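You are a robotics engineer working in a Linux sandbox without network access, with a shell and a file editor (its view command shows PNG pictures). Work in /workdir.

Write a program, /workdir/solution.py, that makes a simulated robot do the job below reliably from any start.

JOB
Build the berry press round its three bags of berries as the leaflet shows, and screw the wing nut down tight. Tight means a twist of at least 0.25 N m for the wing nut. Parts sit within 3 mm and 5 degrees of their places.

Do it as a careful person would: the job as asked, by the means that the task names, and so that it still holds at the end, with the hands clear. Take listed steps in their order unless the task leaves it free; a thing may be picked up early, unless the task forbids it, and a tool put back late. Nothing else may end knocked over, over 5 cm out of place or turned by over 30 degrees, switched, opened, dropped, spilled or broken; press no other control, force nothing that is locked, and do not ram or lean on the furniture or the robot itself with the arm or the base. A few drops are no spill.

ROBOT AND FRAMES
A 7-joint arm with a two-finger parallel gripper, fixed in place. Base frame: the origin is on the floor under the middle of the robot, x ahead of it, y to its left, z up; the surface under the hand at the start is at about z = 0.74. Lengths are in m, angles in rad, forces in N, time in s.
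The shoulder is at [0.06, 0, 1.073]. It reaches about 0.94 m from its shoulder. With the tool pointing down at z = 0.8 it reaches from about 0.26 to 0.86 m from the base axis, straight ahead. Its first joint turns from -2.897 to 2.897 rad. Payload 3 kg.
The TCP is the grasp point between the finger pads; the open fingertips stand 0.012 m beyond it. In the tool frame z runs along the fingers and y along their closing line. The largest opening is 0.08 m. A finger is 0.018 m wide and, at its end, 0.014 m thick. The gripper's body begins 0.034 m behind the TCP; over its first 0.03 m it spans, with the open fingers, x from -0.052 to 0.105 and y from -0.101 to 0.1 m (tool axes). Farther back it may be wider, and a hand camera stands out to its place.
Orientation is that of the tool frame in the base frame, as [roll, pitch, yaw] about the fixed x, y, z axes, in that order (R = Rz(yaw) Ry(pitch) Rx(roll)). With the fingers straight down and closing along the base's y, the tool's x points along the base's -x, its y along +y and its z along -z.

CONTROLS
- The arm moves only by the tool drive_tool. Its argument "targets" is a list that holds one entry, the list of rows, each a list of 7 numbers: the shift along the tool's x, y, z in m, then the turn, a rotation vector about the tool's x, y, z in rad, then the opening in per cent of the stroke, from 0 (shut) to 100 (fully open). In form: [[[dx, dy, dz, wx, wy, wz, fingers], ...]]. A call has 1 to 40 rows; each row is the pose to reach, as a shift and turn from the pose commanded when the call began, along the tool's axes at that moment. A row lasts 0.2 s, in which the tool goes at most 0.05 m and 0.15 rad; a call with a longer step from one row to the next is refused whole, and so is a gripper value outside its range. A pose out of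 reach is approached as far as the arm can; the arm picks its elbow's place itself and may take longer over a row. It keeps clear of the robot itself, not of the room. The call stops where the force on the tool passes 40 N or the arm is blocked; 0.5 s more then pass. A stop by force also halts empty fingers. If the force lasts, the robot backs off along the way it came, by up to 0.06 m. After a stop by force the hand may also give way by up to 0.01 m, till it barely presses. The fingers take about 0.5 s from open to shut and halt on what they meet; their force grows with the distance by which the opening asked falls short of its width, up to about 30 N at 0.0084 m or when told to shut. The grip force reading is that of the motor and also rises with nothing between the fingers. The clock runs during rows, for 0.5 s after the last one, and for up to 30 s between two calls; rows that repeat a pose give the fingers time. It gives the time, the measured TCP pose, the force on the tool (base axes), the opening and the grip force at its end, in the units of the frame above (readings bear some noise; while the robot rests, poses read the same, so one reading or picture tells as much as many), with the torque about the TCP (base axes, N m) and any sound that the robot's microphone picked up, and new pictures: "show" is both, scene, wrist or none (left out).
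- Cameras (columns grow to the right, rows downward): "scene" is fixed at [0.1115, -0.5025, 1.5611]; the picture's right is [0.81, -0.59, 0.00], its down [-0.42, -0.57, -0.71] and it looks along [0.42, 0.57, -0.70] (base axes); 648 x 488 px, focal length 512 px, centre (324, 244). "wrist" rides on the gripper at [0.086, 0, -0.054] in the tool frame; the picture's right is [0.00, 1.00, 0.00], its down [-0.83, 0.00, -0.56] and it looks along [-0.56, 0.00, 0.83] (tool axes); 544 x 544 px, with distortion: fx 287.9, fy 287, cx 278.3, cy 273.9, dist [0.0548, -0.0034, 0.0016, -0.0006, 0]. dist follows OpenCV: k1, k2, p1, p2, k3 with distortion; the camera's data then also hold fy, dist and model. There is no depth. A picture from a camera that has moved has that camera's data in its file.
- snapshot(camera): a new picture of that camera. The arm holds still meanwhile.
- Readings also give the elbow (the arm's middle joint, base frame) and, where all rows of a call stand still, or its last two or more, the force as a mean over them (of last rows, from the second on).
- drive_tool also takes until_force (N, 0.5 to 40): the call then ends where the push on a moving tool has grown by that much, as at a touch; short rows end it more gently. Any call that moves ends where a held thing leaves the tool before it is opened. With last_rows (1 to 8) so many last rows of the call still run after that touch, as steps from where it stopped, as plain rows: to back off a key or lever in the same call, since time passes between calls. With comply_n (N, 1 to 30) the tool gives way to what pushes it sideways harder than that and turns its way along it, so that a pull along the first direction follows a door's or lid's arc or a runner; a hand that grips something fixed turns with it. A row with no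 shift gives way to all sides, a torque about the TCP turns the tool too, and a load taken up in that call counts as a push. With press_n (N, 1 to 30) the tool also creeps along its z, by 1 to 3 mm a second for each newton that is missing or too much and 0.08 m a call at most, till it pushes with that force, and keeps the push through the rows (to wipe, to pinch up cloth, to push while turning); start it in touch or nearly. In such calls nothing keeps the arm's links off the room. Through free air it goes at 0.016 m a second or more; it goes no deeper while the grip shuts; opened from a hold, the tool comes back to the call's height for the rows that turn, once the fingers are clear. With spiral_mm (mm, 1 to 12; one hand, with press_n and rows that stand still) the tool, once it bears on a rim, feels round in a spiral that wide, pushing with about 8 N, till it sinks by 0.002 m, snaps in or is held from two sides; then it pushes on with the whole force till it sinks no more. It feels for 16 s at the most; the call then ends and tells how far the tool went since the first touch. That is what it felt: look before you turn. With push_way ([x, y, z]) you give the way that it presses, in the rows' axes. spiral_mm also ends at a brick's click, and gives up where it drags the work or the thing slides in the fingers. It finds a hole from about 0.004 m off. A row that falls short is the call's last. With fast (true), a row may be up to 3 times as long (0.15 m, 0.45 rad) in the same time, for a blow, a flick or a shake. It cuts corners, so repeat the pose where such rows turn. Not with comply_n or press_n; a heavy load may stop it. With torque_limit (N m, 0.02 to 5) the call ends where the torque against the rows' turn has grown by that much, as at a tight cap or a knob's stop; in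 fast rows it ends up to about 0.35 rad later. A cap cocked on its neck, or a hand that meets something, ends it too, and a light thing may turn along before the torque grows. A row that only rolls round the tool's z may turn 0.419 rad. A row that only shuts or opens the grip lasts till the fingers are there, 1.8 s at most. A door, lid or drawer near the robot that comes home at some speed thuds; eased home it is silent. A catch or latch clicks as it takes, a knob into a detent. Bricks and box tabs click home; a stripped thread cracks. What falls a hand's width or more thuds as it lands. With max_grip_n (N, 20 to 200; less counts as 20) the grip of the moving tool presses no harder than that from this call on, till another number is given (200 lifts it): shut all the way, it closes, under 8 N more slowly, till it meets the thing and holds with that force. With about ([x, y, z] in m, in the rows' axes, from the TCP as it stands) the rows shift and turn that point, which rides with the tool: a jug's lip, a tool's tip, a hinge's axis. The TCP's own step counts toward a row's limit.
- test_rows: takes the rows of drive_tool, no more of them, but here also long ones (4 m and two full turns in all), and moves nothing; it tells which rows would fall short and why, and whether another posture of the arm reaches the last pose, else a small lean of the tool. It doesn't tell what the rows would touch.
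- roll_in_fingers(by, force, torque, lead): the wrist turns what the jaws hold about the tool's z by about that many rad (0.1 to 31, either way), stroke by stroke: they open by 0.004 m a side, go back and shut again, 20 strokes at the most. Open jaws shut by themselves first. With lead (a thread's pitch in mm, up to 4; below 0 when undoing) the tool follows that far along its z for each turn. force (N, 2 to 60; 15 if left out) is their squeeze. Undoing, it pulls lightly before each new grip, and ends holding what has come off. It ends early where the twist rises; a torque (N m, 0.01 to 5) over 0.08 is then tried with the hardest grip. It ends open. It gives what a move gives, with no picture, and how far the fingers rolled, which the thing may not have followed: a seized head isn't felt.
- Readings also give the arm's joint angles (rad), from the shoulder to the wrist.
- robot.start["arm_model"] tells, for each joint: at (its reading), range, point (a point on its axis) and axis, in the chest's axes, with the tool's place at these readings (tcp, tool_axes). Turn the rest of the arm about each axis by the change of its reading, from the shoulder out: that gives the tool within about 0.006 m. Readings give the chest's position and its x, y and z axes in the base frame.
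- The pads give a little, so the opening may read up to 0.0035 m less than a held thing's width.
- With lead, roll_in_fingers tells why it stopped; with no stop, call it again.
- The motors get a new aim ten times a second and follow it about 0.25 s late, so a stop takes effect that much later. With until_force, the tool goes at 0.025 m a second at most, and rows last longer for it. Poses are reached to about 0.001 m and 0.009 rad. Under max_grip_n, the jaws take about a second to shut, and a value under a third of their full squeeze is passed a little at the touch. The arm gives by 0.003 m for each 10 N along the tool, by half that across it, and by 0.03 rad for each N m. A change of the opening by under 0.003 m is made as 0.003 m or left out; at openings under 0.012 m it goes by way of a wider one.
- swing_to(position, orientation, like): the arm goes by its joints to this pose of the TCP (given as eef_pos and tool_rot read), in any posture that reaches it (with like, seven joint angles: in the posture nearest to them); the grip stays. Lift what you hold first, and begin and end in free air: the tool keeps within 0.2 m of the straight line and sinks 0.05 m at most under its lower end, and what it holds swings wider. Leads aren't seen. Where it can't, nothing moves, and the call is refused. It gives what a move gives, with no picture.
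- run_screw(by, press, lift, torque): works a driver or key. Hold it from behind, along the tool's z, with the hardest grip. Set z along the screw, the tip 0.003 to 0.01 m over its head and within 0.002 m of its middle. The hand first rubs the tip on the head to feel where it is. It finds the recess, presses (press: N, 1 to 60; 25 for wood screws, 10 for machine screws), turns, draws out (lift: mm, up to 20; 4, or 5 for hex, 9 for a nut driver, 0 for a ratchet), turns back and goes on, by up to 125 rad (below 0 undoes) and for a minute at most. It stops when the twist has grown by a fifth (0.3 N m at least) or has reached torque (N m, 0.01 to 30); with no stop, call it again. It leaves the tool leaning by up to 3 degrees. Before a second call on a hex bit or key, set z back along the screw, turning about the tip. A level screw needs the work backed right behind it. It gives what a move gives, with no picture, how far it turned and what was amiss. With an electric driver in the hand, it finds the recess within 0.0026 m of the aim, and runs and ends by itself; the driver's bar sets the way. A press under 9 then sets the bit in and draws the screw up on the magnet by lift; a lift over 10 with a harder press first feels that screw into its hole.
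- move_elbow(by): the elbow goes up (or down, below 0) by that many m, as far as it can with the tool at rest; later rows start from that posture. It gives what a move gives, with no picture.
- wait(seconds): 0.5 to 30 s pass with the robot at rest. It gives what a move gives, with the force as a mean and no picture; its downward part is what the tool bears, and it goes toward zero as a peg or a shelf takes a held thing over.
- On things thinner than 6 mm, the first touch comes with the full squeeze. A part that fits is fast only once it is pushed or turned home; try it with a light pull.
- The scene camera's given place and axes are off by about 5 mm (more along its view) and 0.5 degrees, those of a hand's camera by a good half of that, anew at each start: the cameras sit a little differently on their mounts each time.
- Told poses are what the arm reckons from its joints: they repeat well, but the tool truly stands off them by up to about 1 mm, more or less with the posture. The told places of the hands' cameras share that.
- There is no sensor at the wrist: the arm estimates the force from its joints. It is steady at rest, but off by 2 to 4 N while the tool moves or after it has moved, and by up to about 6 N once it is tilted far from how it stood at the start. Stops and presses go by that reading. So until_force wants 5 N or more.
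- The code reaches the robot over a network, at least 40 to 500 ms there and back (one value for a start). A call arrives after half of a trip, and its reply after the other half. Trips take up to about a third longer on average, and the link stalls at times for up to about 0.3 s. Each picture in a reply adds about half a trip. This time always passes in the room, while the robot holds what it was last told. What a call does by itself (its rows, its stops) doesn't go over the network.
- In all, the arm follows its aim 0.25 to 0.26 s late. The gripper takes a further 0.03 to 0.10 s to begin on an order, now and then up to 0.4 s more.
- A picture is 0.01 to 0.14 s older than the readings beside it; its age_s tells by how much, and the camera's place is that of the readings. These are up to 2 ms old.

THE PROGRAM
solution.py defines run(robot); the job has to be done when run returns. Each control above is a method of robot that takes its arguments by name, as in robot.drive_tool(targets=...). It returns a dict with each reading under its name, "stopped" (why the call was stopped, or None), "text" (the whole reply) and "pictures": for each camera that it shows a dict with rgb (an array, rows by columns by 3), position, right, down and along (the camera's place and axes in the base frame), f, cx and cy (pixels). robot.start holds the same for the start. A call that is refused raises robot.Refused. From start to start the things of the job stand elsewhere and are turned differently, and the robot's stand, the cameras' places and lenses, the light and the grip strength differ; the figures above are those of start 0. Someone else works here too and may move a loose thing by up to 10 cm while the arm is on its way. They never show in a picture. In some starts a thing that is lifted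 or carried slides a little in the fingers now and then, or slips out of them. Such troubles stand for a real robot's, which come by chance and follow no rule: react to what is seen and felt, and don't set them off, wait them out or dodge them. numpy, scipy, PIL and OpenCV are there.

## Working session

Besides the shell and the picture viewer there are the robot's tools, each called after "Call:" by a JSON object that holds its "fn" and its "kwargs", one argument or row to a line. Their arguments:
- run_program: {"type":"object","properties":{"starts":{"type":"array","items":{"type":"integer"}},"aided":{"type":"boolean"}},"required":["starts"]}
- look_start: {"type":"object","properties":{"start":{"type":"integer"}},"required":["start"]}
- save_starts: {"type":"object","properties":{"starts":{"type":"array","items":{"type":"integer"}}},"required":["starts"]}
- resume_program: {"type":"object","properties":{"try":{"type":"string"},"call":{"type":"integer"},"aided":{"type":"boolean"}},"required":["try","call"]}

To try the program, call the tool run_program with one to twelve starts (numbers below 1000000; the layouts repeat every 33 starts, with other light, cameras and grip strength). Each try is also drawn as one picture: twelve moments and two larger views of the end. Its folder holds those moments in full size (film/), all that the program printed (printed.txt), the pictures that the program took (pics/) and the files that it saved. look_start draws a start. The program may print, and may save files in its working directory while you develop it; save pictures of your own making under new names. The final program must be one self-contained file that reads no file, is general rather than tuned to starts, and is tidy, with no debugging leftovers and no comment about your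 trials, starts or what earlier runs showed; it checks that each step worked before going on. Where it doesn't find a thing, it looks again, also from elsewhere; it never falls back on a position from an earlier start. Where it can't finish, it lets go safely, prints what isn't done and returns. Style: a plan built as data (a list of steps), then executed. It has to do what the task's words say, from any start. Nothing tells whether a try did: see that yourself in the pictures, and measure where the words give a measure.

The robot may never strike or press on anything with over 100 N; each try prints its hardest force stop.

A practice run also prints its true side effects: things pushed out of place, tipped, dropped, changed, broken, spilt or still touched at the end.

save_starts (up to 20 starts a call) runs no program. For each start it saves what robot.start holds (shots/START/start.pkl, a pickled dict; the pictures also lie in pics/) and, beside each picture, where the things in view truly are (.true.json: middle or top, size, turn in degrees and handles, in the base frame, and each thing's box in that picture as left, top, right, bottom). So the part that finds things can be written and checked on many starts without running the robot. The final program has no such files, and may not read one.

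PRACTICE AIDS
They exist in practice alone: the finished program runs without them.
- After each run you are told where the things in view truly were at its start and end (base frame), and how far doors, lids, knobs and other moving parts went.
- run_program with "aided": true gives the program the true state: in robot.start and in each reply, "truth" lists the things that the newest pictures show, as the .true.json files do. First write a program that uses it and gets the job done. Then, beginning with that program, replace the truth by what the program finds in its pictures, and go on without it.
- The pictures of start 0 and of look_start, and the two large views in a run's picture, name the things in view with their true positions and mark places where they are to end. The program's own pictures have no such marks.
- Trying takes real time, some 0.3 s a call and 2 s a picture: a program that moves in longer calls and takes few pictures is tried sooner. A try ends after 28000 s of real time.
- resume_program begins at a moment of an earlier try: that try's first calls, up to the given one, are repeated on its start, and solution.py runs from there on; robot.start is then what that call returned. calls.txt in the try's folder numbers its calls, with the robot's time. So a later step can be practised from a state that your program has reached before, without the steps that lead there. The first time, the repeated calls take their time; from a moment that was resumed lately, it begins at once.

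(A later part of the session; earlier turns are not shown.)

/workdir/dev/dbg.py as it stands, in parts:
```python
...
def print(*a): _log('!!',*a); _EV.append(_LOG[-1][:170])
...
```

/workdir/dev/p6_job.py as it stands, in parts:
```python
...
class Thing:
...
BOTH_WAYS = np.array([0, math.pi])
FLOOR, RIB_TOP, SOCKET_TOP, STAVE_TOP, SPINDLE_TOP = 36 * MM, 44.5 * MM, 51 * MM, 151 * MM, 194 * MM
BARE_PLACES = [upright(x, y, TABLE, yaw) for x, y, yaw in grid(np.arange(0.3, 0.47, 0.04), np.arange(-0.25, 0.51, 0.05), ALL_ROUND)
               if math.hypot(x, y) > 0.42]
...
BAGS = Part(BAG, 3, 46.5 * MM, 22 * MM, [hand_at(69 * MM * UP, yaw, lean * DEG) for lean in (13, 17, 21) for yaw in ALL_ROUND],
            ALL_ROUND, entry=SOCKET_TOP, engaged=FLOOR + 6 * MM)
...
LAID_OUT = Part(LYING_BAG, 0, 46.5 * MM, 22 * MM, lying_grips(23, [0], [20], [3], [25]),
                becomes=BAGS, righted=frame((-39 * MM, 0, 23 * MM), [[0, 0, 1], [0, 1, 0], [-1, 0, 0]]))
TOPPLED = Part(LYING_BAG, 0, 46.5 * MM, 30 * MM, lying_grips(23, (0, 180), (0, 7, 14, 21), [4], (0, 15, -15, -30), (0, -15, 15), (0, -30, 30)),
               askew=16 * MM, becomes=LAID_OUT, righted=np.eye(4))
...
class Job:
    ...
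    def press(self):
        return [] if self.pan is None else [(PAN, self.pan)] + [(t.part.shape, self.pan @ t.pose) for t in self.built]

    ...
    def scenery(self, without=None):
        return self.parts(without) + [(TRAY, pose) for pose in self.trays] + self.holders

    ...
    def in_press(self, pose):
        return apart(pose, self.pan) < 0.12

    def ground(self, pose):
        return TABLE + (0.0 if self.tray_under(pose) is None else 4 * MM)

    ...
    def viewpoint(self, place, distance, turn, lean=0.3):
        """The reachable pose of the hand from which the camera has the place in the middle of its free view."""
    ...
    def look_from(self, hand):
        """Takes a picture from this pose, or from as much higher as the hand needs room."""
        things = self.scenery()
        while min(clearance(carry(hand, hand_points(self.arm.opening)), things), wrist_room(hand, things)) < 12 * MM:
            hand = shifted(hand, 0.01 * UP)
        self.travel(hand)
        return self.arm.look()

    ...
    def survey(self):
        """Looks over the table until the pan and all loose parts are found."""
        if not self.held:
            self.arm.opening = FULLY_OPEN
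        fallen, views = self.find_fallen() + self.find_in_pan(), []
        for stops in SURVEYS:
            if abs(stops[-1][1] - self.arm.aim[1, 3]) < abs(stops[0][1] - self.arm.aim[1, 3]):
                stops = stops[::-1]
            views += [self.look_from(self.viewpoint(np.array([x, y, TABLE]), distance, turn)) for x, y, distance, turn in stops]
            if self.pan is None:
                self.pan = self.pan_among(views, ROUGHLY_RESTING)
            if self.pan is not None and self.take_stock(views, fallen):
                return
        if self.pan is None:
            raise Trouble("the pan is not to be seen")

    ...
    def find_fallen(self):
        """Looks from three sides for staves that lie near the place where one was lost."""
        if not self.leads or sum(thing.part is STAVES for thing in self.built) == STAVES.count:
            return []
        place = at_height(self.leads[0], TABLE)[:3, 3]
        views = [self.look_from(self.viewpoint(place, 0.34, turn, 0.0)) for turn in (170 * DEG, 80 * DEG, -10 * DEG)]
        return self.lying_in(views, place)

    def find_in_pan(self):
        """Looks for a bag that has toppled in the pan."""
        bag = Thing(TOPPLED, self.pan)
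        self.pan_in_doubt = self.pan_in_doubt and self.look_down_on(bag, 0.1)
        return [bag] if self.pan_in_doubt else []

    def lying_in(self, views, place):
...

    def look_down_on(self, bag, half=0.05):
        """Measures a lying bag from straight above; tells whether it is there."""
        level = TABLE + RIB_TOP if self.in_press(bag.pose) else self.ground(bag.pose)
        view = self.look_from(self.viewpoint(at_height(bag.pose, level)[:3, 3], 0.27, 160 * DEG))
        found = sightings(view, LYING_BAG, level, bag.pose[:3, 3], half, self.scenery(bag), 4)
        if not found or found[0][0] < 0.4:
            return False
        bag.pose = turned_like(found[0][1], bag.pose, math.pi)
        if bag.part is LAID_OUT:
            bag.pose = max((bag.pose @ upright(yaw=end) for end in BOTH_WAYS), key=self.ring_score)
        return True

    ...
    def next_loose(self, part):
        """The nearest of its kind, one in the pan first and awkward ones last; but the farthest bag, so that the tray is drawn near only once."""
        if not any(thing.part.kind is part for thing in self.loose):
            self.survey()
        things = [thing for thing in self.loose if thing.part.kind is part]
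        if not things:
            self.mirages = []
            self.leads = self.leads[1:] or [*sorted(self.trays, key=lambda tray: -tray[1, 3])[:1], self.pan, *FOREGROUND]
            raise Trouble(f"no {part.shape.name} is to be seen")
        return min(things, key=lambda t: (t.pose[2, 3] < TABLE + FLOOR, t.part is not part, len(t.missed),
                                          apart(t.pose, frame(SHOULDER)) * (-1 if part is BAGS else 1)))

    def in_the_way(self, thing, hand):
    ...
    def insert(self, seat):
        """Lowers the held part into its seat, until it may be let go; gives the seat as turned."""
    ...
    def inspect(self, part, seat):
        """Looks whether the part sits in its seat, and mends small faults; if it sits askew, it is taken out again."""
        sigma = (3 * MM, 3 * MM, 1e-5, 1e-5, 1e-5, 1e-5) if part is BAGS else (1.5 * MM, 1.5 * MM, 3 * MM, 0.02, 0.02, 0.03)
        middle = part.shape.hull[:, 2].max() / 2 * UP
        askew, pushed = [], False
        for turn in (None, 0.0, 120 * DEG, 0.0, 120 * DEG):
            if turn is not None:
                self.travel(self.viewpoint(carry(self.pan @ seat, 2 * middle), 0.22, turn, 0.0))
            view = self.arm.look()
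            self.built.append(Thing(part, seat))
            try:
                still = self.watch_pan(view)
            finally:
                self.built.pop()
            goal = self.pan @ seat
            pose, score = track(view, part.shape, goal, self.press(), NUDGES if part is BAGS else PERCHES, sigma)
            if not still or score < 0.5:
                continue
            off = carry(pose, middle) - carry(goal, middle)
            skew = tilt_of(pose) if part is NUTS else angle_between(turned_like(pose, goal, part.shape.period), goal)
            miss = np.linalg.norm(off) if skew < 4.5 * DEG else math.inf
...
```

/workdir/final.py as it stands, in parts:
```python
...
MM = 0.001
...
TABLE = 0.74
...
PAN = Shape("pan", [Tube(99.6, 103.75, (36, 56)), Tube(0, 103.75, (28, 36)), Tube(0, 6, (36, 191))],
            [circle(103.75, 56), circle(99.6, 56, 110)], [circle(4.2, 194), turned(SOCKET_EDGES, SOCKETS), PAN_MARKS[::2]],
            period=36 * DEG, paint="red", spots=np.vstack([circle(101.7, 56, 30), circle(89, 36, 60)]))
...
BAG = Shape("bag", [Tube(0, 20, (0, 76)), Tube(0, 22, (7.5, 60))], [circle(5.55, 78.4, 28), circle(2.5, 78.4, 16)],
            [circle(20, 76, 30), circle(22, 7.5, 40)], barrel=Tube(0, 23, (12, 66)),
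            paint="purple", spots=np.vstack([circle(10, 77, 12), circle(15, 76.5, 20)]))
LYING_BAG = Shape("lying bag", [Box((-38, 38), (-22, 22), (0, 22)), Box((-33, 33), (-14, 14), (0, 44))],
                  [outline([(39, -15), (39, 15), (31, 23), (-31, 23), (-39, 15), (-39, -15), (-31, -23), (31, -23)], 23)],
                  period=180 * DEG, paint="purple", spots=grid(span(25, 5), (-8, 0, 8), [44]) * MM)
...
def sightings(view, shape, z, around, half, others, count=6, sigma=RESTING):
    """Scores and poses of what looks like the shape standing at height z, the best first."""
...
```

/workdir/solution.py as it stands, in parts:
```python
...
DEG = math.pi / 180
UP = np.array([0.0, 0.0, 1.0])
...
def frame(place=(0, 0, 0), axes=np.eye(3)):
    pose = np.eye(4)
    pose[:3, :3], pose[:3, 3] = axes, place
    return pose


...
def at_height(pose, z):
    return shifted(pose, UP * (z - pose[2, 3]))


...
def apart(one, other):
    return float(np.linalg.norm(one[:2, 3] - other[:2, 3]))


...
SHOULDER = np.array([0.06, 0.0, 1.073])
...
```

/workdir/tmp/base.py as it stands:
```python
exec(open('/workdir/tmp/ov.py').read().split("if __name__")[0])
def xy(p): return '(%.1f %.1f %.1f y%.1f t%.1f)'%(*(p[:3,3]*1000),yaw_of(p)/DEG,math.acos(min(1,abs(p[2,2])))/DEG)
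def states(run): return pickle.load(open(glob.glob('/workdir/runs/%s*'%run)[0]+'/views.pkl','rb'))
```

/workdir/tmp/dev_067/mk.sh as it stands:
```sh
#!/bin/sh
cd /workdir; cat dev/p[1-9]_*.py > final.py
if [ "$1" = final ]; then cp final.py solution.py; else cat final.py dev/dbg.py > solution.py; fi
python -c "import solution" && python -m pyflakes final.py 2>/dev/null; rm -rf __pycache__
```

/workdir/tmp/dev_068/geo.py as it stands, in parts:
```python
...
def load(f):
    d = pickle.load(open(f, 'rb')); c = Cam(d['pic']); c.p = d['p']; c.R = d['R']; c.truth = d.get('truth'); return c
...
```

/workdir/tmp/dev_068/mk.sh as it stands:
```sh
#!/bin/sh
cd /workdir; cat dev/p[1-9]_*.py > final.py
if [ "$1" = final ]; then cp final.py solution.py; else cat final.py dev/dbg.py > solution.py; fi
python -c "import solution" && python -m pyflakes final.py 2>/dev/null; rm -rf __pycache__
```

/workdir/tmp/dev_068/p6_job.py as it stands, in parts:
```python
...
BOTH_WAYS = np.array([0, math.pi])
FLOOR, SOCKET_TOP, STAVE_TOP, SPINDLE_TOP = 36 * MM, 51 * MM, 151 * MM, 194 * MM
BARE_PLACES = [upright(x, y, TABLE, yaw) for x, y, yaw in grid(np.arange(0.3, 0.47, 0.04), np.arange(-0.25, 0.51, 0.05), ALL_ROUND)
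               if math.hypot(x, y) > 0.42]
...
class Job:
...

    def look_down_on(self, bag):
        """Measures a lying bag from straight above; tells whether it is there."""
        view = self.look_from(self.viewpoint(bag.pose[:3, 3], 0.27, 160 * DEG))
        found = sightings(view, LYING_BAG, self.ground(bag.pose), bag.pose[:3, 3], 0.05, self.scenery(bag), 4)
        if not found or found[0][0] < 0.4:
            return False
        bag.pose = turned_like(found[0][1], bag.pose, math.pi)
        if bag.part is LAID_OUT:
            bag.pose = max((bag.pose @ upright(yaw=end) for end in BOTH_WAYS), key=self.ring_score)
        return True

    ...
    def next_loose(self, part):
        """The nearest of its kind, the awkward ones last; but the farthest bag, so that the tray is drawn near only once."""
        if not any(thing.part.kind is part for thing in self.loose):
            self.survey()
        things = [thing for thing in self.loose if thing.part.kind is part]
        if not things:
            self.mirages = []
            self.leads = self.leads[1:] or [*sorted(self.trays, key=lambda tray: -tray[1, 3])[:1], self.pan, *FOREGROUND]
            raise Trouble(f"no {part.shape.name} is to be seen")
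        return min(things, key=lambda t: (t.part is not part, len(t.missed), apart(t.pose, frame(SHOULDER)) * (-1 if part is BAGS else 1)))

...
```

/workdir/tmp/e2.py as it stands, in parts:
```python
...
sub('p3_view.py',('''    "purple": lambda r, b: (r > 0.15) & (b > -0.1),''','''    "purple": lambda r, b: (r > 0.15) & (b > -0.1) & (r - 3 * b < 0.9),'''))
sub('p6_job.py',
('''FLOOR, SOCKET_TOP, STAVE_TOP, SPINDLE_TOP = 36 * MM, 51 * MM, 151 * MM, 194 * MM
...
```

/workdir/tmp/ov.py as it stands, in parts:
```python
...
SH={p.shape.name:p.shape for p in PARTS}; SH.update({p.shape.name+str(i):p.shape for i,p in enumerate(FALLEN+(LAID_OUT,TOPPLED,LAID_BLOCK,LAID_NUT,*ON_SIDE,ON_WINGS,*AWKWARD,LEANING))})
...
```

View /workdir/tmp/o.png

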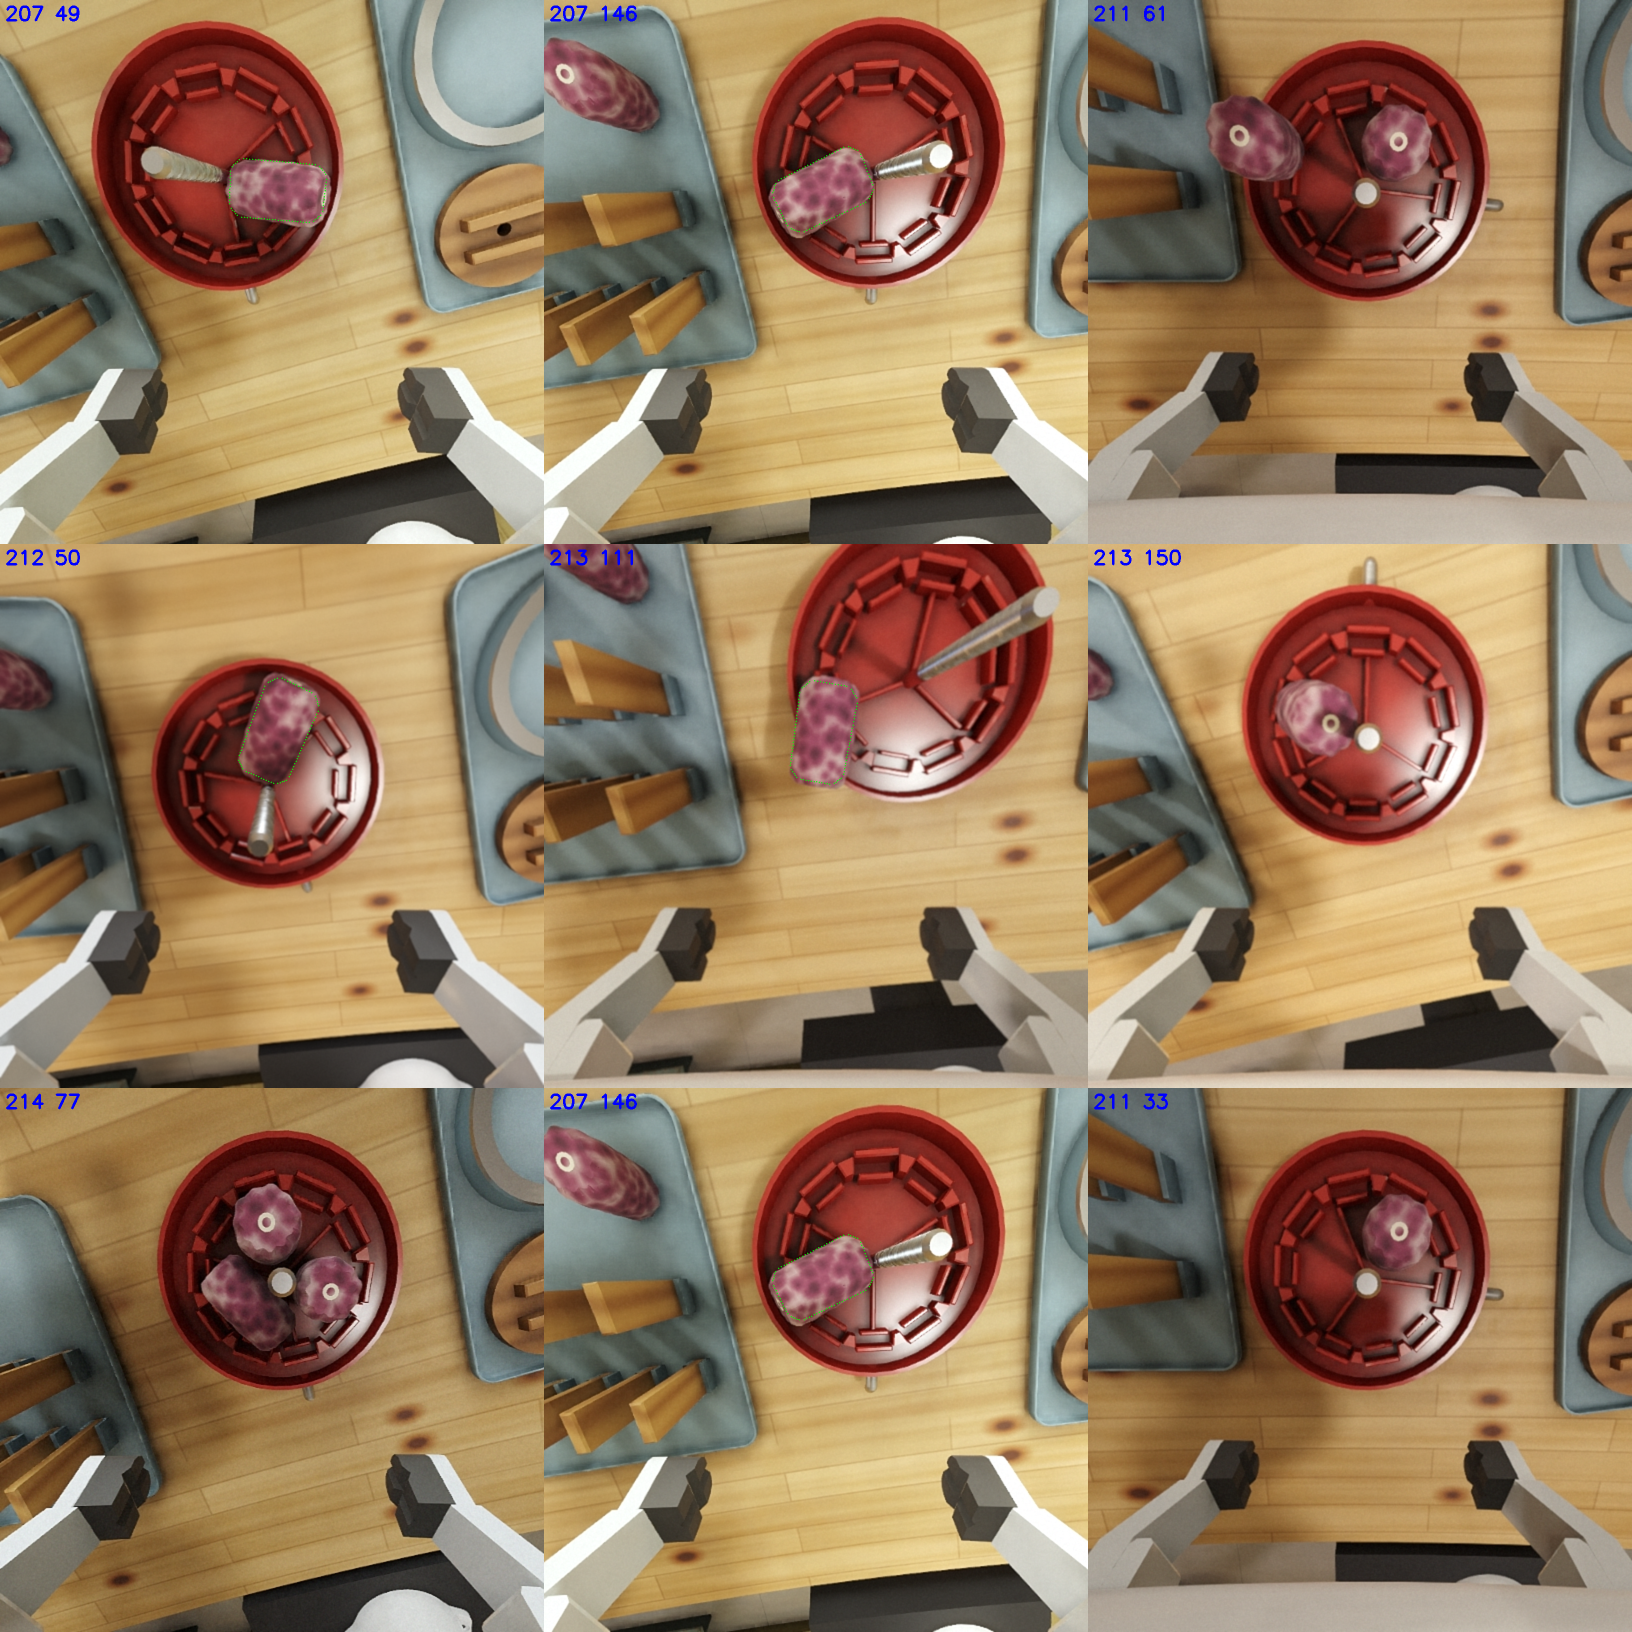

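```bash
cd /workdir && export OMP_NUM_THREADS=1 && cat > tmp/lb2.py <<'E'
exec(open('/workdir/tmp/base.py').read())
for run,ns in (('075_start207',(41,72,122)),('075_start211',(33,61,71)),('075_start212',(42,78)),('075_start213',(87,150,182)),('075_start214',(49,77,85))):
  for n in ns:
    v,st=load(run,n); T=[(PAN,st['pan'])]+[(SH[k],st['pan']@p) for k,p in st['built']]
    out=[]
    for sh,lv in ((BAG,36),(BAG,51),(LYING_BAG,51)):
        f=sightings(v,sh,TABLE+lv*MM,st['pan'][:3,3],0.1,T,4)
        out.append('%s%d %s'%(sh.name,lv,[('%.2f'%s,xy(p)) for s,p in f[:1]]))
    print(run,n,*out)
E
python tmp/lb2.py
```

```text
075_start207 41 bag36 [('0.27', '(646.5 56.6 776.0 y-0.0 t0.0)')] bag51 [('0.25', '(647.0 56.5 791.0 y0.0 t0.0)')] lying bag51 [('0.46', '(625.3 24.4 791.0 y83.8 t0.0)')]
075_start207 72 bag36 [('0.26', '(645.8 57.8 776.0 y-0.0 t0.0)')] bag51 [('0.20', '(624.3 57.4 791.0 y-0.0 t0.0)')] lying bag51 [('0.58', '(631.6 25.0 791.0 y68.6 t0.0)')]
075_start207 122 bag36 [('0.42', '(647.6 115.9 776.0 y-0.0 t0.0)')] bag51 [('0.38', '(647.9 112.4 791.0 y0.0 t0.0)')] lying bag51 [('0.68', '(649.2 116.0 791.0 y105.8 t0.0)')]
075_start211 33 bag36 [('0.73', '(562.9 152.0 776.0 y-0.0 t0.0)')] bag51 [('0.70', '(561.7 153.1 791.0 y0.0 t0.0)')] lying bag51 [('0.41', '(501.9 153.2 791.0 y105.6 t0.0)')]
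075_start211 61 bag36 [('0.75', '(562.8 152.0 776.0 y-0.0 t0.0)')] bag51 [('0.72', '(563.2 244.9 791.0 y-0.0 t0.0)')] lying bag51 [('0.46', '(502.5 118.3 791.0 y138.6 t0.0)')]
075_start211 71 bag36 [('0.72', '(562.9 152.3 776.0 y-0.0 t0.0)')] bag51 [('0.71', '(563.4 245.3 791.0 y-0.0 t0.0)')] lying bag51 [('0.42', '(480.4 138.6 791.0 y137.0 t0.0)')]
075_start212 42 bag36 [('0.31', '(629.0 125.2 776.0 y0.0 t0.0)')] bag51 [('0.29', '(587.4 153.2 791.0 y-0.0 t0.0)')] lying bag51 [('0.62', '(606.4 132.2 791.0 y153.0 t0.0)')]
075_start212 78 bag36 [('0.30', '(617.6 119.8 776.0 y-0.0 t0.0)')] bag51 [('0.28', '(624.0 124.9 791.0 y-0.0 t0.0)')] lying bag51 [('0.68', '(616.8 127.4 791.0 y150.4 t0.0)')]
075_start213 87 bag36 [('0.23', '(608.1 131.5 776.0 y0.0 t0.0)')] bag51 [('0.24', '(611.6 125.2 791.0 y0.0 t0.0)')] lying bag51 [('0.58', '(617.5 127.0 791.0 y162.1 t0.0)')]
075_start213 150 bag36 [('0.59', '(665.3 68.3 776.0 y-0.0 t0.0)')] bag51 [('0.57', '(664.7 66.8 791.0 y0.0 t0.0)')] lying bag51 [('0.43', '(680.2 70.4 791.0 y97.3 t0.0)')]
075_start213 182 bag36 [('0.59', '(665.4 68.5 776.0 y-0.0 t0.0)')] bag51 [('0.57', '(664.8 67.0 791.0 y0.0 t0.0)')] lying bag51 [('0.43', '(680.2 70.3 791.0 y98.1 t0.0)')]
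075_start214 49 bag36 [('0.76', '(627.6 20.0 776.0 y-0.0 t0.0)')] bag51 [('0.71', '(626.0 19.9 791.0 y0.0 t0.0)')] lying bag51 []
075_start214 77 bag36 [('0.73', '(627.9 19.5 776.0 y-0.0 t0.0)')] bag51 [('0.73', '(626.3 19.6 791.0 y0.0 t0.0)')] lying bag51 [('0.68', '(580.8 52.0 791.0 y26.0 t0.0)')]
075_start214 85 bag36 [('0.75', '(627.6 19.8 776.0 y-0.0 t0.0)')] bag51 [('0.75', '(625.9 19.9 791.0 y0.0 t0.0)')] lying bag51 [('0.70', '(580.3 52.3 791.0 y25.6 t0.0)')]
```

```bash
cd /workdir && cat > tmp/e3.py <<'E'
import sys; sys.path.insert(0,'dev'); from ed import *
sub('p6_job.py',
('''FLOOR, RIB_TOP, SOCKET_TOP, STAVE_TOP, SPINDLE_TOP = 36 * MM, 44.5 * MM, 51 * MM, 151 * MM, 194 * MM
''','''FLOOR, SOCKET_TOP, STAVE_TOP, SPINDLE_TOP = 36 * MM, 51 * MM, 151 * MM, 194 * MM
'''),
('''        """Looks for a bag that has toppled in the pan."""
        bag = Thing(TOPPLED, self.pan)
        self.pan_in_doubt = self.pan_in_doubt and self.look_down_on(bag, 0.1)
        return [bag] if self.pan_in_doubt else []
''','''        """Looks from above for a lost bag that stands or lies astray in the pan."""
        place = self.pan[:3, 3] + SOCKET_TOP * UP
        for turn in (160 * DEG, 70 * DEG):
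            view = self.look_from(self.viewpoint(place, 0.27, turn))
            found = [(score, Thing(part, pose)) for part in (BAGS, TOPPLED)
                     for score, pose in sightings(view, part.shape, place[2], place, 0.1, self.press(), 8)
                     if score > 0.53 and all(apart(pose, self.pan @ bag.pose) > 0.03 for bag in self.built)]
            if found:
                return [max(found, key=lambda sighting: sighting[0])[1]]
        self.pan_in_doubt = False
        return []
'''),
('''        fallen, views = self.find_fallen() + self.find_in_pan(), []
''','''        fallen, views = self.find_in_pan() if self.pan_in_doubt else self.find_fallen(), []
'''),
('''    def look_down_on(self, bag, half=0.05):
        """Measures a lying bag from straight above; tells whether it is there."""
        level = TABLE + RIB_TOP if self.in_press(bag.pose) else self.ground(bag.pose)
        view = self.look_from(self.viewpoint(at_height(bag.pose, level)[:3, 3], 0.27, 160 * DEG))
        found = sightings(view, LYING_BAG, level, bag.pose[:3, 3], half, self.scenery(bag), 4)
''','''    def look_down_on(self, bag):
        """Measures a lying bag from straight above; tells whether it is there."""
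        level = TABLE + SOCKET_TOP if self.in_press(bag.pose) else self.ground(bag.pose)
        view = self.look_from(self.viewpoint(bag.pose[:3, 3], 0.27, 160 * DEG))
        found = sightings(view, LYING_BAG, level, bag.pose[:3, 3], 0.05, self.scenery(bag), 6)
'''),
('''        """The nearest of its kind, one in the pan first and awkward ones last; but the farthest bag, so that the tray is drawn near only once."""
''','''        """The nearest of its kind, the awkward ones last; but the farthest bag, so that the tray is drawn near only once.

        A bag that is astray in the pan, or has been laid out, comes before all others.
        """
'''),
('''        return min(things, key=lambda t: (t.pose[2, 3] < TABLE + FLOOR, t.part is not part, len(t.missed),
                                          apart(t.pose, frame(SHOULDER)) * (-1 if part is BAGS else 1)))
''','''        things = [t for t in things if t.part is LAID_OUT or part is BAGS and self.in_press(t.pose)] or things
        return min(things, key=lambda t: (t.part is not part, len(t.missed), apart(t.pose, frame(SHOULDER)) * (-1 if part is BAGS else 1)))
'''),
('''                self.built.append(Thing(part, seat))
                self.occupied = None
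                return
''','''                self.built.append(Thing(part, seat))
                self.occupied, self.pan_in_doubt = None, False
                return
'''))
E
python tmp/e3.py; dev/mk.sh; cat tmp/overdrop.py >> solution.py; echo '_OVER=(dict(bag=0.6),2); _STOP="stand stave 1 "' >> solution.py; python -c "import ast;ast.parse(open('solution.py').read())"
```

```text
(no output)
```

Call:
{"fn": "run_program", "kwargs": {
  "starts": [207,211,212,213,215,216]
}}

```text
start 207: the program ran to its end; ended at 205 s after 83 calls; force stops 0; side effects: none; picture: runs/076_start207/film.png
truly, at the start (base frame, m): berry press pan middle [0.643, 0.068, 0.837], turned -97.0 degrees; muslin berry bag middle [0.755, 0.448, 0.783], turned -91.0 degrees; muslin berry bag middle [0.753, 0.358, 0.783], turned -91.0 degrees; muslin berry bag middle [0.752, 0.268, 0.783], turned -91.0 degrees; press stave middle [0.575, 0.461, 0.801], turned -91.0 degrees; press stave middle [0.574, 0.411, 0.801], turned -91.0 degrees; press stave middle [0.573, 0.361, 0.801], turned -91.0 degrees; press stave middle [0.572, 0.311, 0.801], turned -91.0 degrees; press stave middle [0.572, 0.261, 0.801], turned -91.0 degrees; press stave middle [0.66, 0.459, 0.801], turned -91.0 degrees; press stave middle [0.659, 0.41, 0.801], turned -91.0 degrees; press stave middle [0.658, 0.36, 0.801], turned -91.0 degrees; press stave middle [0.657, 0.31, 0.801], turned -91.0 degrees; press stave middle [0.657, 0.26, 0.801], turned -91.0 degrees; basket hoop middle [0.684, -0.197, 0.754], turned -90.0 degrees; pressing board middle [0.524, -0.18, 0.758], turned -90.0 degrees
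truly, at the end (base frame, m): berry press pan middle [0.643, 0.068, 0.837], turned -97.0 degrees; muslin berry bag middle [0.638, 0.038, 0.815], turned -18.0 degrees; muslin berry bag middle [0.693, 0.061, 0.815], turned 102.0 degrees; muslin berry bag middle [0.645, 0.098, 0.815], turned -168.0 degrees; press stave middle [0.575, 0.461, 0.801], turned -91.0 degrees; press stave middle [0.574, 0.411, 0.801], turned -91.0 degrees; press stave middle [0.573, 0.361, 0.801], turned -91.0 degrees; press stave middle [0.572, 0.311, 0.801], turned -91.0 degrees; press stave middle [0.572, 0.261, 0.801], turned -91.0 degrees; press stave middle [0.66, 0.459, 0.801], turned -91.0 degrees; press stave middle [0.659, 0.409, 0.801], turned -91.0 degrees; press stave middle [0.658, 0.36, 0.801], turned -91.0 degrees; press stave middle [0.657, 0.31, 0.801], turned -91.0 degrees; press stave middle [0.657, 0.26, 0.801], turned -91.0 degrees; basket hoop middle [0.684, -0.197, 0.754], turned -90.0 degrees; pressing board middle [0.524, -0.18, 0.758], turned -90.0 degrees
[32 84s] !! DROP bag (16.4 29.6 207.4 y-99.8 t0.1)
[32 84s] !! stand bag 1 between the ribs: the bag slipped out of the fingers
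[52 136s] !! DROP bag (-34.3 -0.0 163.8 y20.0 t0.3)
[52 136s] !! stand bag 2 between the ribs: the bag slipped out of the fingers
[83 204s] !! The press is built and the wing nut is tight.
cpu 33

start 211: the program ran to its end; ended at 604 s after 246 calls; force stops 1, the hardest at 42 N; side effects: none; picture: runs/076_start211/film.png
truly, at the start (base frame, m): berry press pan middle [0.532, 0.157, 0.837], turned -7.0 degrees; muslin berry bag middle [0.71, 0.545, 0.783], turned -90.0 degrees; muslin berry bag middle [0.71, 0.455, 0.783], turned -90.0 degrees; muslin berry bag middle [0.71, 0.365, 0.783], turned -90.0 degrees; press stave middle [0.53, 0.555, 0.801], turned -90.0 degrees; press stave middle [0.53, 0.505, 0.801], turned -90.0 degrees; press stave middle [0.53, 0.455, 0.801], turned -90.0 degrees; press stave middle [0.53, 0.405, 0.801], turned -90.0 degrees; press stave middle [0.53, 0.355, 0.801], turned -90.0 degrees; press stave middle [0.615, 0.555, 0.801], turned -90.0 degrees; press stave middle [0.615, 0.505, 0.801], turned -90.0 degrees; press stave middle [0.615, 0.455, 0.801], turned -90.0 degrees; press stave middle [0.615, 0.405, 0.801], turned -90.0 degrees; press stave middle [0.615, 0.355, 0.801], turned -90.0 degrees; basket hoop middle [0.632, -0.106, 0.754], turned -80.0 degrees; pressing board middle [0.471, -0.117, 0.758], turned -80.0 degrees
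truly, at the end (base frame, m): berry press pan middle [0.532, 0.156, 0.837], turned -7.0 degrees; muslin berry bag middle [0.538, 0.205, 0.815], turned 129.0 degrees; muslin berry bag middle [0.562, 0.151, 0.815], turned 113.0 degrees; muslin berry bag middle [0.502, 0.158, 0.815], turned -35.0 degrees; press stave middle [0.53, 0.555, 0.801], turned -90.0 degrees; press stave middle [0.53, 0.505, 0.801], turned -90.0 degrees; press stave middle [0.53, 0.455, 0.801], turned -90.0 degrees; press stave middle [0.53, 0.405, 0.801], turned -90.0 degrees; press stave middle [0.53, 0.355, 0.801], turned -90.0 degrees; press stave middle [0.615, 0.555, 0.801], turned -90.0 degrees; press stave middle [0.615, 0.505, 0.801], turned -90.0 degrees; press stave middle [0.615, 0.455, 0.801], turned -90.0 degrees; press stave middle [0.615, 0.405, 0.801], turned -90.0 degrees; press stave middle [0.615, 0.355, 0.801], turned -90.0 degrees; basket hoop middle [0.632, -0.106, 0.754], turned -80.0 degrees; pressing board middle [0.471, -0.117, 0.758], turned -80.0 degrees
[55 140s] !! stand bag 1 between the ribs: the lying bag slipped out of the fingers
[76 198s] !! stand bag 1 between the ribs: the arm was stopped: stopped in row 6: the force on the tool passed its limit at 42 N (the readings are from after the stop); t
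[132 327s] !! DROP bag (-61.8 23.1 222.5 y-174.2 t2.2)
[132 327s] !! stand bag 2 between the ribs: the bag slipped out of the fingers
[141 345s] !! stand bag 2 between the ribs: the bag does not sit in its place
[246 604s] !! The press is built and the wing nut is tight.
cpu 138

start 212: the program ran to its end; ended at 403 s after 156 calls; force stops 0; side effects: none; picture: runs/076_start212/film.png
truly, at the start (base frame, m): berry press pan middle [0.552, 0.139, 0.837], turned -78.0 degrees; muslin berry bag middle [0.698, 0.531, 0.783], turned -95.0 degrees; muslin berry bag middle [0.69, 0.442, 0.783], turned -95.0 degrees; muslin berry bag middle [0.682, 0.352, 0.783], turned -95.0 degrees; press stave middle [0.52, 0.557, 0.801], turned -95.0 degrees; press stave middle [0.515, 0.507, 0.801], turned -95.0 degrees; press stave middle [0.511, 0.457, 0.801], turned -95.0 degrees; press stave middle [0.507, 0.408, 0.801], turned -95.0 degrees; press stave middle [0.502, 0.358, 0.801], turned -95.0 degrees; press stave middle [0.605, 0.55, 0.801], turned -95.0 degrees; press stave middle [0.6, 0.5, 0.801], turned -95.0 degrees; press stave middle [0.596, 0.45, 0.801], turned -95.0 degrees; press stave middle [0.591, 0.4, 0.801], turned -95.0 degrees; press stave middle [0.587, 0.35, 0.801], turned -95.0 degrees; basket hoop middle [0.632, -0.148, 0.754], turned -80.0 degrees; pressing board middle [0.471, -0.159, 0.758], turned -80.0 degrees
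truly, at the end (base frame, m): berry press pan middle [0.552, 0.139, 0.837], turned -78.0 degrees; muslin berry bag middle [0.557, 0.109, 0.815], turned -13.0 degrees; muslin berry bag middle [0.542, 0.168, 0.815], turned 38.0 degrees; muslin berry bag middle [0.601, 0.149, 0.815], turned 157.0 degrees; press stave middle [0.52, 0.557, 0.801], turned -95.0 degrees; press stave middle [0.515, 0.507, 0.801], turned -95.0 degrees; press stave middle [0.511, 0.457, 0.801], turned -95.0 degrees; press stave middle [0.507, 0.408, 0.801], turned -95.0 degrees; press stave middle [0.502, 0.358, 0.801], turned -95.0 degrees; press stave middle [0.605, 0.55, 0.801], turned -95.0 degrees; press stave middle [0.6, 0.5, 0.801], turned -95.0 degrees; press stave middle [0.596, 0.45, 0.801], turned -95.0 degrees; press stave middle [0.591, 0.4, 0.801], turned -95.0 degrees; press stave middle [0.587, 0.35, 0.801], turned -95.0 degrees; basket hoop middle [0.632, -0.148, 0.754], turned -80.0 degrees; pressing board middle [0.471, -0.159, 0.758], turned -80.0 degrees
[47 126s] !! stand bag 2 between the ribs: the bag slipped out of the fingers
[56 146s] !! stand bag 2 between the ribs: the bag does not sit in its place
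[132 348s] !! stand bag 3 between the ribs: the fingers missed the bag
[154 400s] !! DROP bag (17.5 -29.9 142.1 y150.2 t0.3)
[154 400s] !! stand bag 3 between the ribs: the bag slipped out of the fingers
[156 403s] !! The press is built and the wing nut is tight.
cpu 42

start 213: the program ran to its end; ended at 323 s after 118 calls; force stops 0; side effects: none; picture: runs/076_start213/film.png
truly, at the start (base frame, m): berry press pan middle [0.667, 0.044, 0.837], turned 73.0 degrees; muslin berry bag middle [0.796, 0.459, 0.783], turned -91.0 degrees; muslin berry bag middle [0.795, 0.369, 0.783], turned -91.0 degrees; muslin berry bag middle [0.793, 0.279, 0.783], turned -91.0 degrees; press stave middle [0.617, 0.472, 0.801], turned -91.0 degrees; press stave middle [0.616, 0.422, 0.801], turned -91.0 degrees; press stave middle [0.615, 0.372, 0.801], turned -91.0 degrees; press stave middle [0.614, 0.322, 0.801], turned -91.0 degrees; press stave middle [0.613, 0.272, 0.801], turned -91.0 degrees; press stave middle [0.702, 0.471, 0.801], turned -91.0 degrees; press stave middle [0.701, 0.421, 0.801], turned -91.0 degrees; press stave middle [0.7, 0.371, 0.801], turned -91.0 degrees; press stave middle [0.699, 0.321, 0.801], turned -91.0 degrees; press stave middle [0.698, 0.271, 0.801], turned -91.0 degrees; basket hoop middle [0.753, -0.242, 0.754], turned -92.0 degrees; pressing board middle [0.594, -0.219, 0.758], turned -92.0 degrees
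truly, at the end (base frame, m): berry press pan middle [0.667, 0.044, 0.837], turned 73.0 degrees; muslin berry bag middle [0.678, 0.071, 0.815], turned 140.0 degrees; muslin berry bag middle [0.619, 0.059, 0.815], turned -72.0 degrees; muslin berry bag middle [0.66, 0.014, 0.815], turned 22.0 degrees; press stave middle [0.592, 0.473, 0.801], turned -92.0 degrees; press stave middle [0.591, 0.423, 0.801], turned -92.0 degrees; press stave middle [0.59, 0.373, 0.801], turned -91.0 degrees; press stave middle [0.589, 0.323, 0.801], turned -91.0 degrees; press stave middle [0.588, 0.273, 0.801], turned -91.0 degrees; press stave middle [0.678, 0.471, 0.801], turned -91.0 degrees; press stave middle [0.676, 0.421, 0.801], turned -92.0 degrees; press stave middle [0.675, 0.371, 0.801], turned -91.0 degrees; press stave middle [0.674, 0.321, 0.801], turned -91.0 degrees; press stave middle [0.673, 0.271, 0.801], turned -91.0 degrees; basket hoop middle [0.753, -0.242, 0.754], turned -92.0 degrees; pressing board middle [0.594, -0.219, 0.758], turned -92.0 degrees
[116 321s] !! DROP bag (16.5 -29.6 208.7 y130.0 t0.2)
[116 321s] !! stand bag 3 between the ribs: the bag slipped out of the fingers
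[118 323s] !! The press is built and the wing nut is tight.
cpu 108

start 215: the program ran to its end; ended at 482 s after 176 calls; force stops 1, the hardest at 43 N; side effects: none; picture: runs/076_start215/film.png
truly, at the start (base frame, m): berry press pan middle [0.494, 0.173, 0.837], turned -92.0 degrees; muslin berry bag middle [0.704, 0.578, 0.783], turned -96.0 degrees; muslin berry bag middle [0.694, 0.489, 0.783], turned -96.0 degrees; muslin berry bag middle [0.684, 0.399, 0.783], turned -96.0 degrees; press stave middle [0.526, 0.608, 0.801], turned -96.0 degrees; press stave middle [0.52, 0.558, 0.801], turned -96.0 degrees; press stave middle [0.515, 0.508, 0.801], turned -96.0 degrees; press stave middle [0.51, 0.458, 0.801], turned -96.0 degrees; press stave middle [0.504, 0.409, 0.801], turned -96.0 degrees; press stave middle [0.61, 0.598, 0.801], turned -96.0 degrees; press stave middle [0.605, 0.549, 0.801], turned -96.0 degrees; press stave middle [0.6, 0.499, 0.801], turned -96.0 degrees; press stave middle [0.594, 0.449, 0.801], turned -96.0 degrees; press stave middle [0.589, 0.4, 0.801], turned -96.0 degrees; basket hoop middle [0.629, -0.106, 0.754], turned -91.0 degrees; pressing board middle [0.469, -0.087, 0.758], turned -91.0 degrees
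truly, at the end (base frame, m): berry press pan middle [0.494, 0.173, 0.837], turned -92.0 degrees; muslin berry bag middle [0.543, 0.171, 0.815], turned 108.0 degrees; muslin berry bag middle [0.492, 0.203, 0.815], turned -77.0 degrees; muslin berry bag middle [0.49, 0.144, 0.815], turned -58.0 degrees; press stave middle [0.498, 0.611, 0.801], turned -96.0 degrees; press stave middle [0.493, 0.562, 0.801], turned -96.0 degrees; press stave middle [0.487, 0.512, 0.801], turned -96.0 degrees; press stave middle [0.482, 0.462, 0.801], turned -96.0 degrees; press stave middle [0.477, 0.412, 0.801], turned -96.0 degrees; press stave middle [0.583, 0.602, 0.801], turned -96.0 degrees; press stave middle [0.577, 0.552, 0.801], turned -96.0 degrees; press stave middle [0.572, 0.503, 0.801], turned -96.0 degrees; press stave middle [0.566, 0.453, 0.801], turned -96.0 degrees; press stave middle [0.561, 0.403, 0.801], turned -96.0 degrees; basket hoop middle [0.629, -0.106, 0.754], turned -91.0 degrees; pressing board middle [0.469, -0.087, 0.758], turned -91.0 degrees
[43 125s] !! DROP bag (-38.4 -118.9 221.6 y167.5 t0.4)
[43 125s] !! stand bag 1 between the ribs: the bag slipped out of the fingers
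[66 196s] !! DROP bag (-1.7 -12.1 222.2 y-135.4 t0.4)
[66 196s] !! stand bag 1 between the ribs: the bag slipped out of the fingers
[75 219s] !! stand bag 1 between the ribs: the bag does not sit in its place
[176 481s] !! The press is built and the wing nut is tight.
cpu 67

start 216: the program ran to its end; ended at 805 s after 303 calls; force stops 0; side effects: none; picture: runs/076_start216/film.png
truly, at the start (base frame, m): berry press pan middle [0.543, 0.138, 0.837], turned -81.0 degrees; muslin berry bag middle [0.696, 0.521, 0.783], turned -95.0 degrees; muslin berry bag middle [0.688, 0.432, 0.783], turned -95.0 degrees; muslin berry bag middle [0.68, 0.342, 0.783], turned -95.0 degrees; press stave middle [0.517, 0.547, 0.801], turned -95.0 degrees; press stave middle [0.513, 0.498, 0.801], turned -95.0 degrees; press stave middle [0.509, 0.448, 0.801], turned -95.0 degrees; press stave middle [0.504, 0.398, 0.801], turned -95.0 degrees; press stave middle [0.5, 0.348, 0.801], turned -95.0 degrees; press stave middle [0.602, 0.54, 0.801], turned -95.0 degrees; press stave middle [0.598, 0.49, 0.801], turned -95.0 degrees; press stave middle [0.593, 0.44, 0.801], turned -95.0 degrees; press stave middle [0.589, 0.39, 0.801], turned -95.0 degrees; press stave middle [0.584, 0.341, 0.801], turned -95.0 degrees; basket hoop middle [0.631, -0.142, 0.754], turned -84.0 degrees; pressing board middle [0.47, -0.143, 0.758], turned -84.0 degrees
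truly, at the end (base frame, m): berry press pan middle [0.543, 0.138, 0.837], turned -81.0 degrees; muslin berry bag middle [0.592, 0.146, 0.815], turned -82.0 degrees; muslin berry bag middle [0.543, 0.107, 0.815], turned 34.0 degrees; muslin berry bag middle [0.536, 0.167, 0.815], turned -80.0 degrees; press stave middle [0.519, 0.548, 0.801], turned -95.0 degrees; press stave middle [0.514, 0.498, 0.801], turned -95.0 degrees; press stave middle [0.51, 0.448, 0.801], turned -95.0 degrees; press stave middle [0.506, 0.399, 0.801], turned -95.0 degrees; press stave middle [0.502, 0.349, 0.801], turned -95.0 degrees; press stave middle [0.603, 0.541, 0.801], turned -95.0 degrees; press stave middle [0.599, 0.491, 0.801], turned -95.0 degrees; press stave middle [0.595, 0.441, 0.801], turned -95.0 degrees; press stave middle [0.59, 0.391, 0.801], turned -95.0 degrees; press stave middle [0.586, 0.341, 0.801], turned -95.0 degrees; basket hoop middle [0.631, -0.142, 0.754], turned -84.0 degrees; pressing board middle [0.47, -0.143, 0.758], turned -84.0 degrees
[38 102s] !! stand bag 1 between the ribs: the bag does not sit in its place
[115 289s] !! DROP bag (-76.8 -60.6 222.6 y-143.7 t2.2)
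[115 289s] !! stand bag 2 between the ribs: the bag slipped out of the fingers
[124 308s] !! stand bag 2 between the ribs: the bag does not sit in its place
[225 588s] !! stand bag 3 between the ribs: the bag is not where it was seen
[303 805s] !! The press is built and the wing nut is tight.
cpu 200
```

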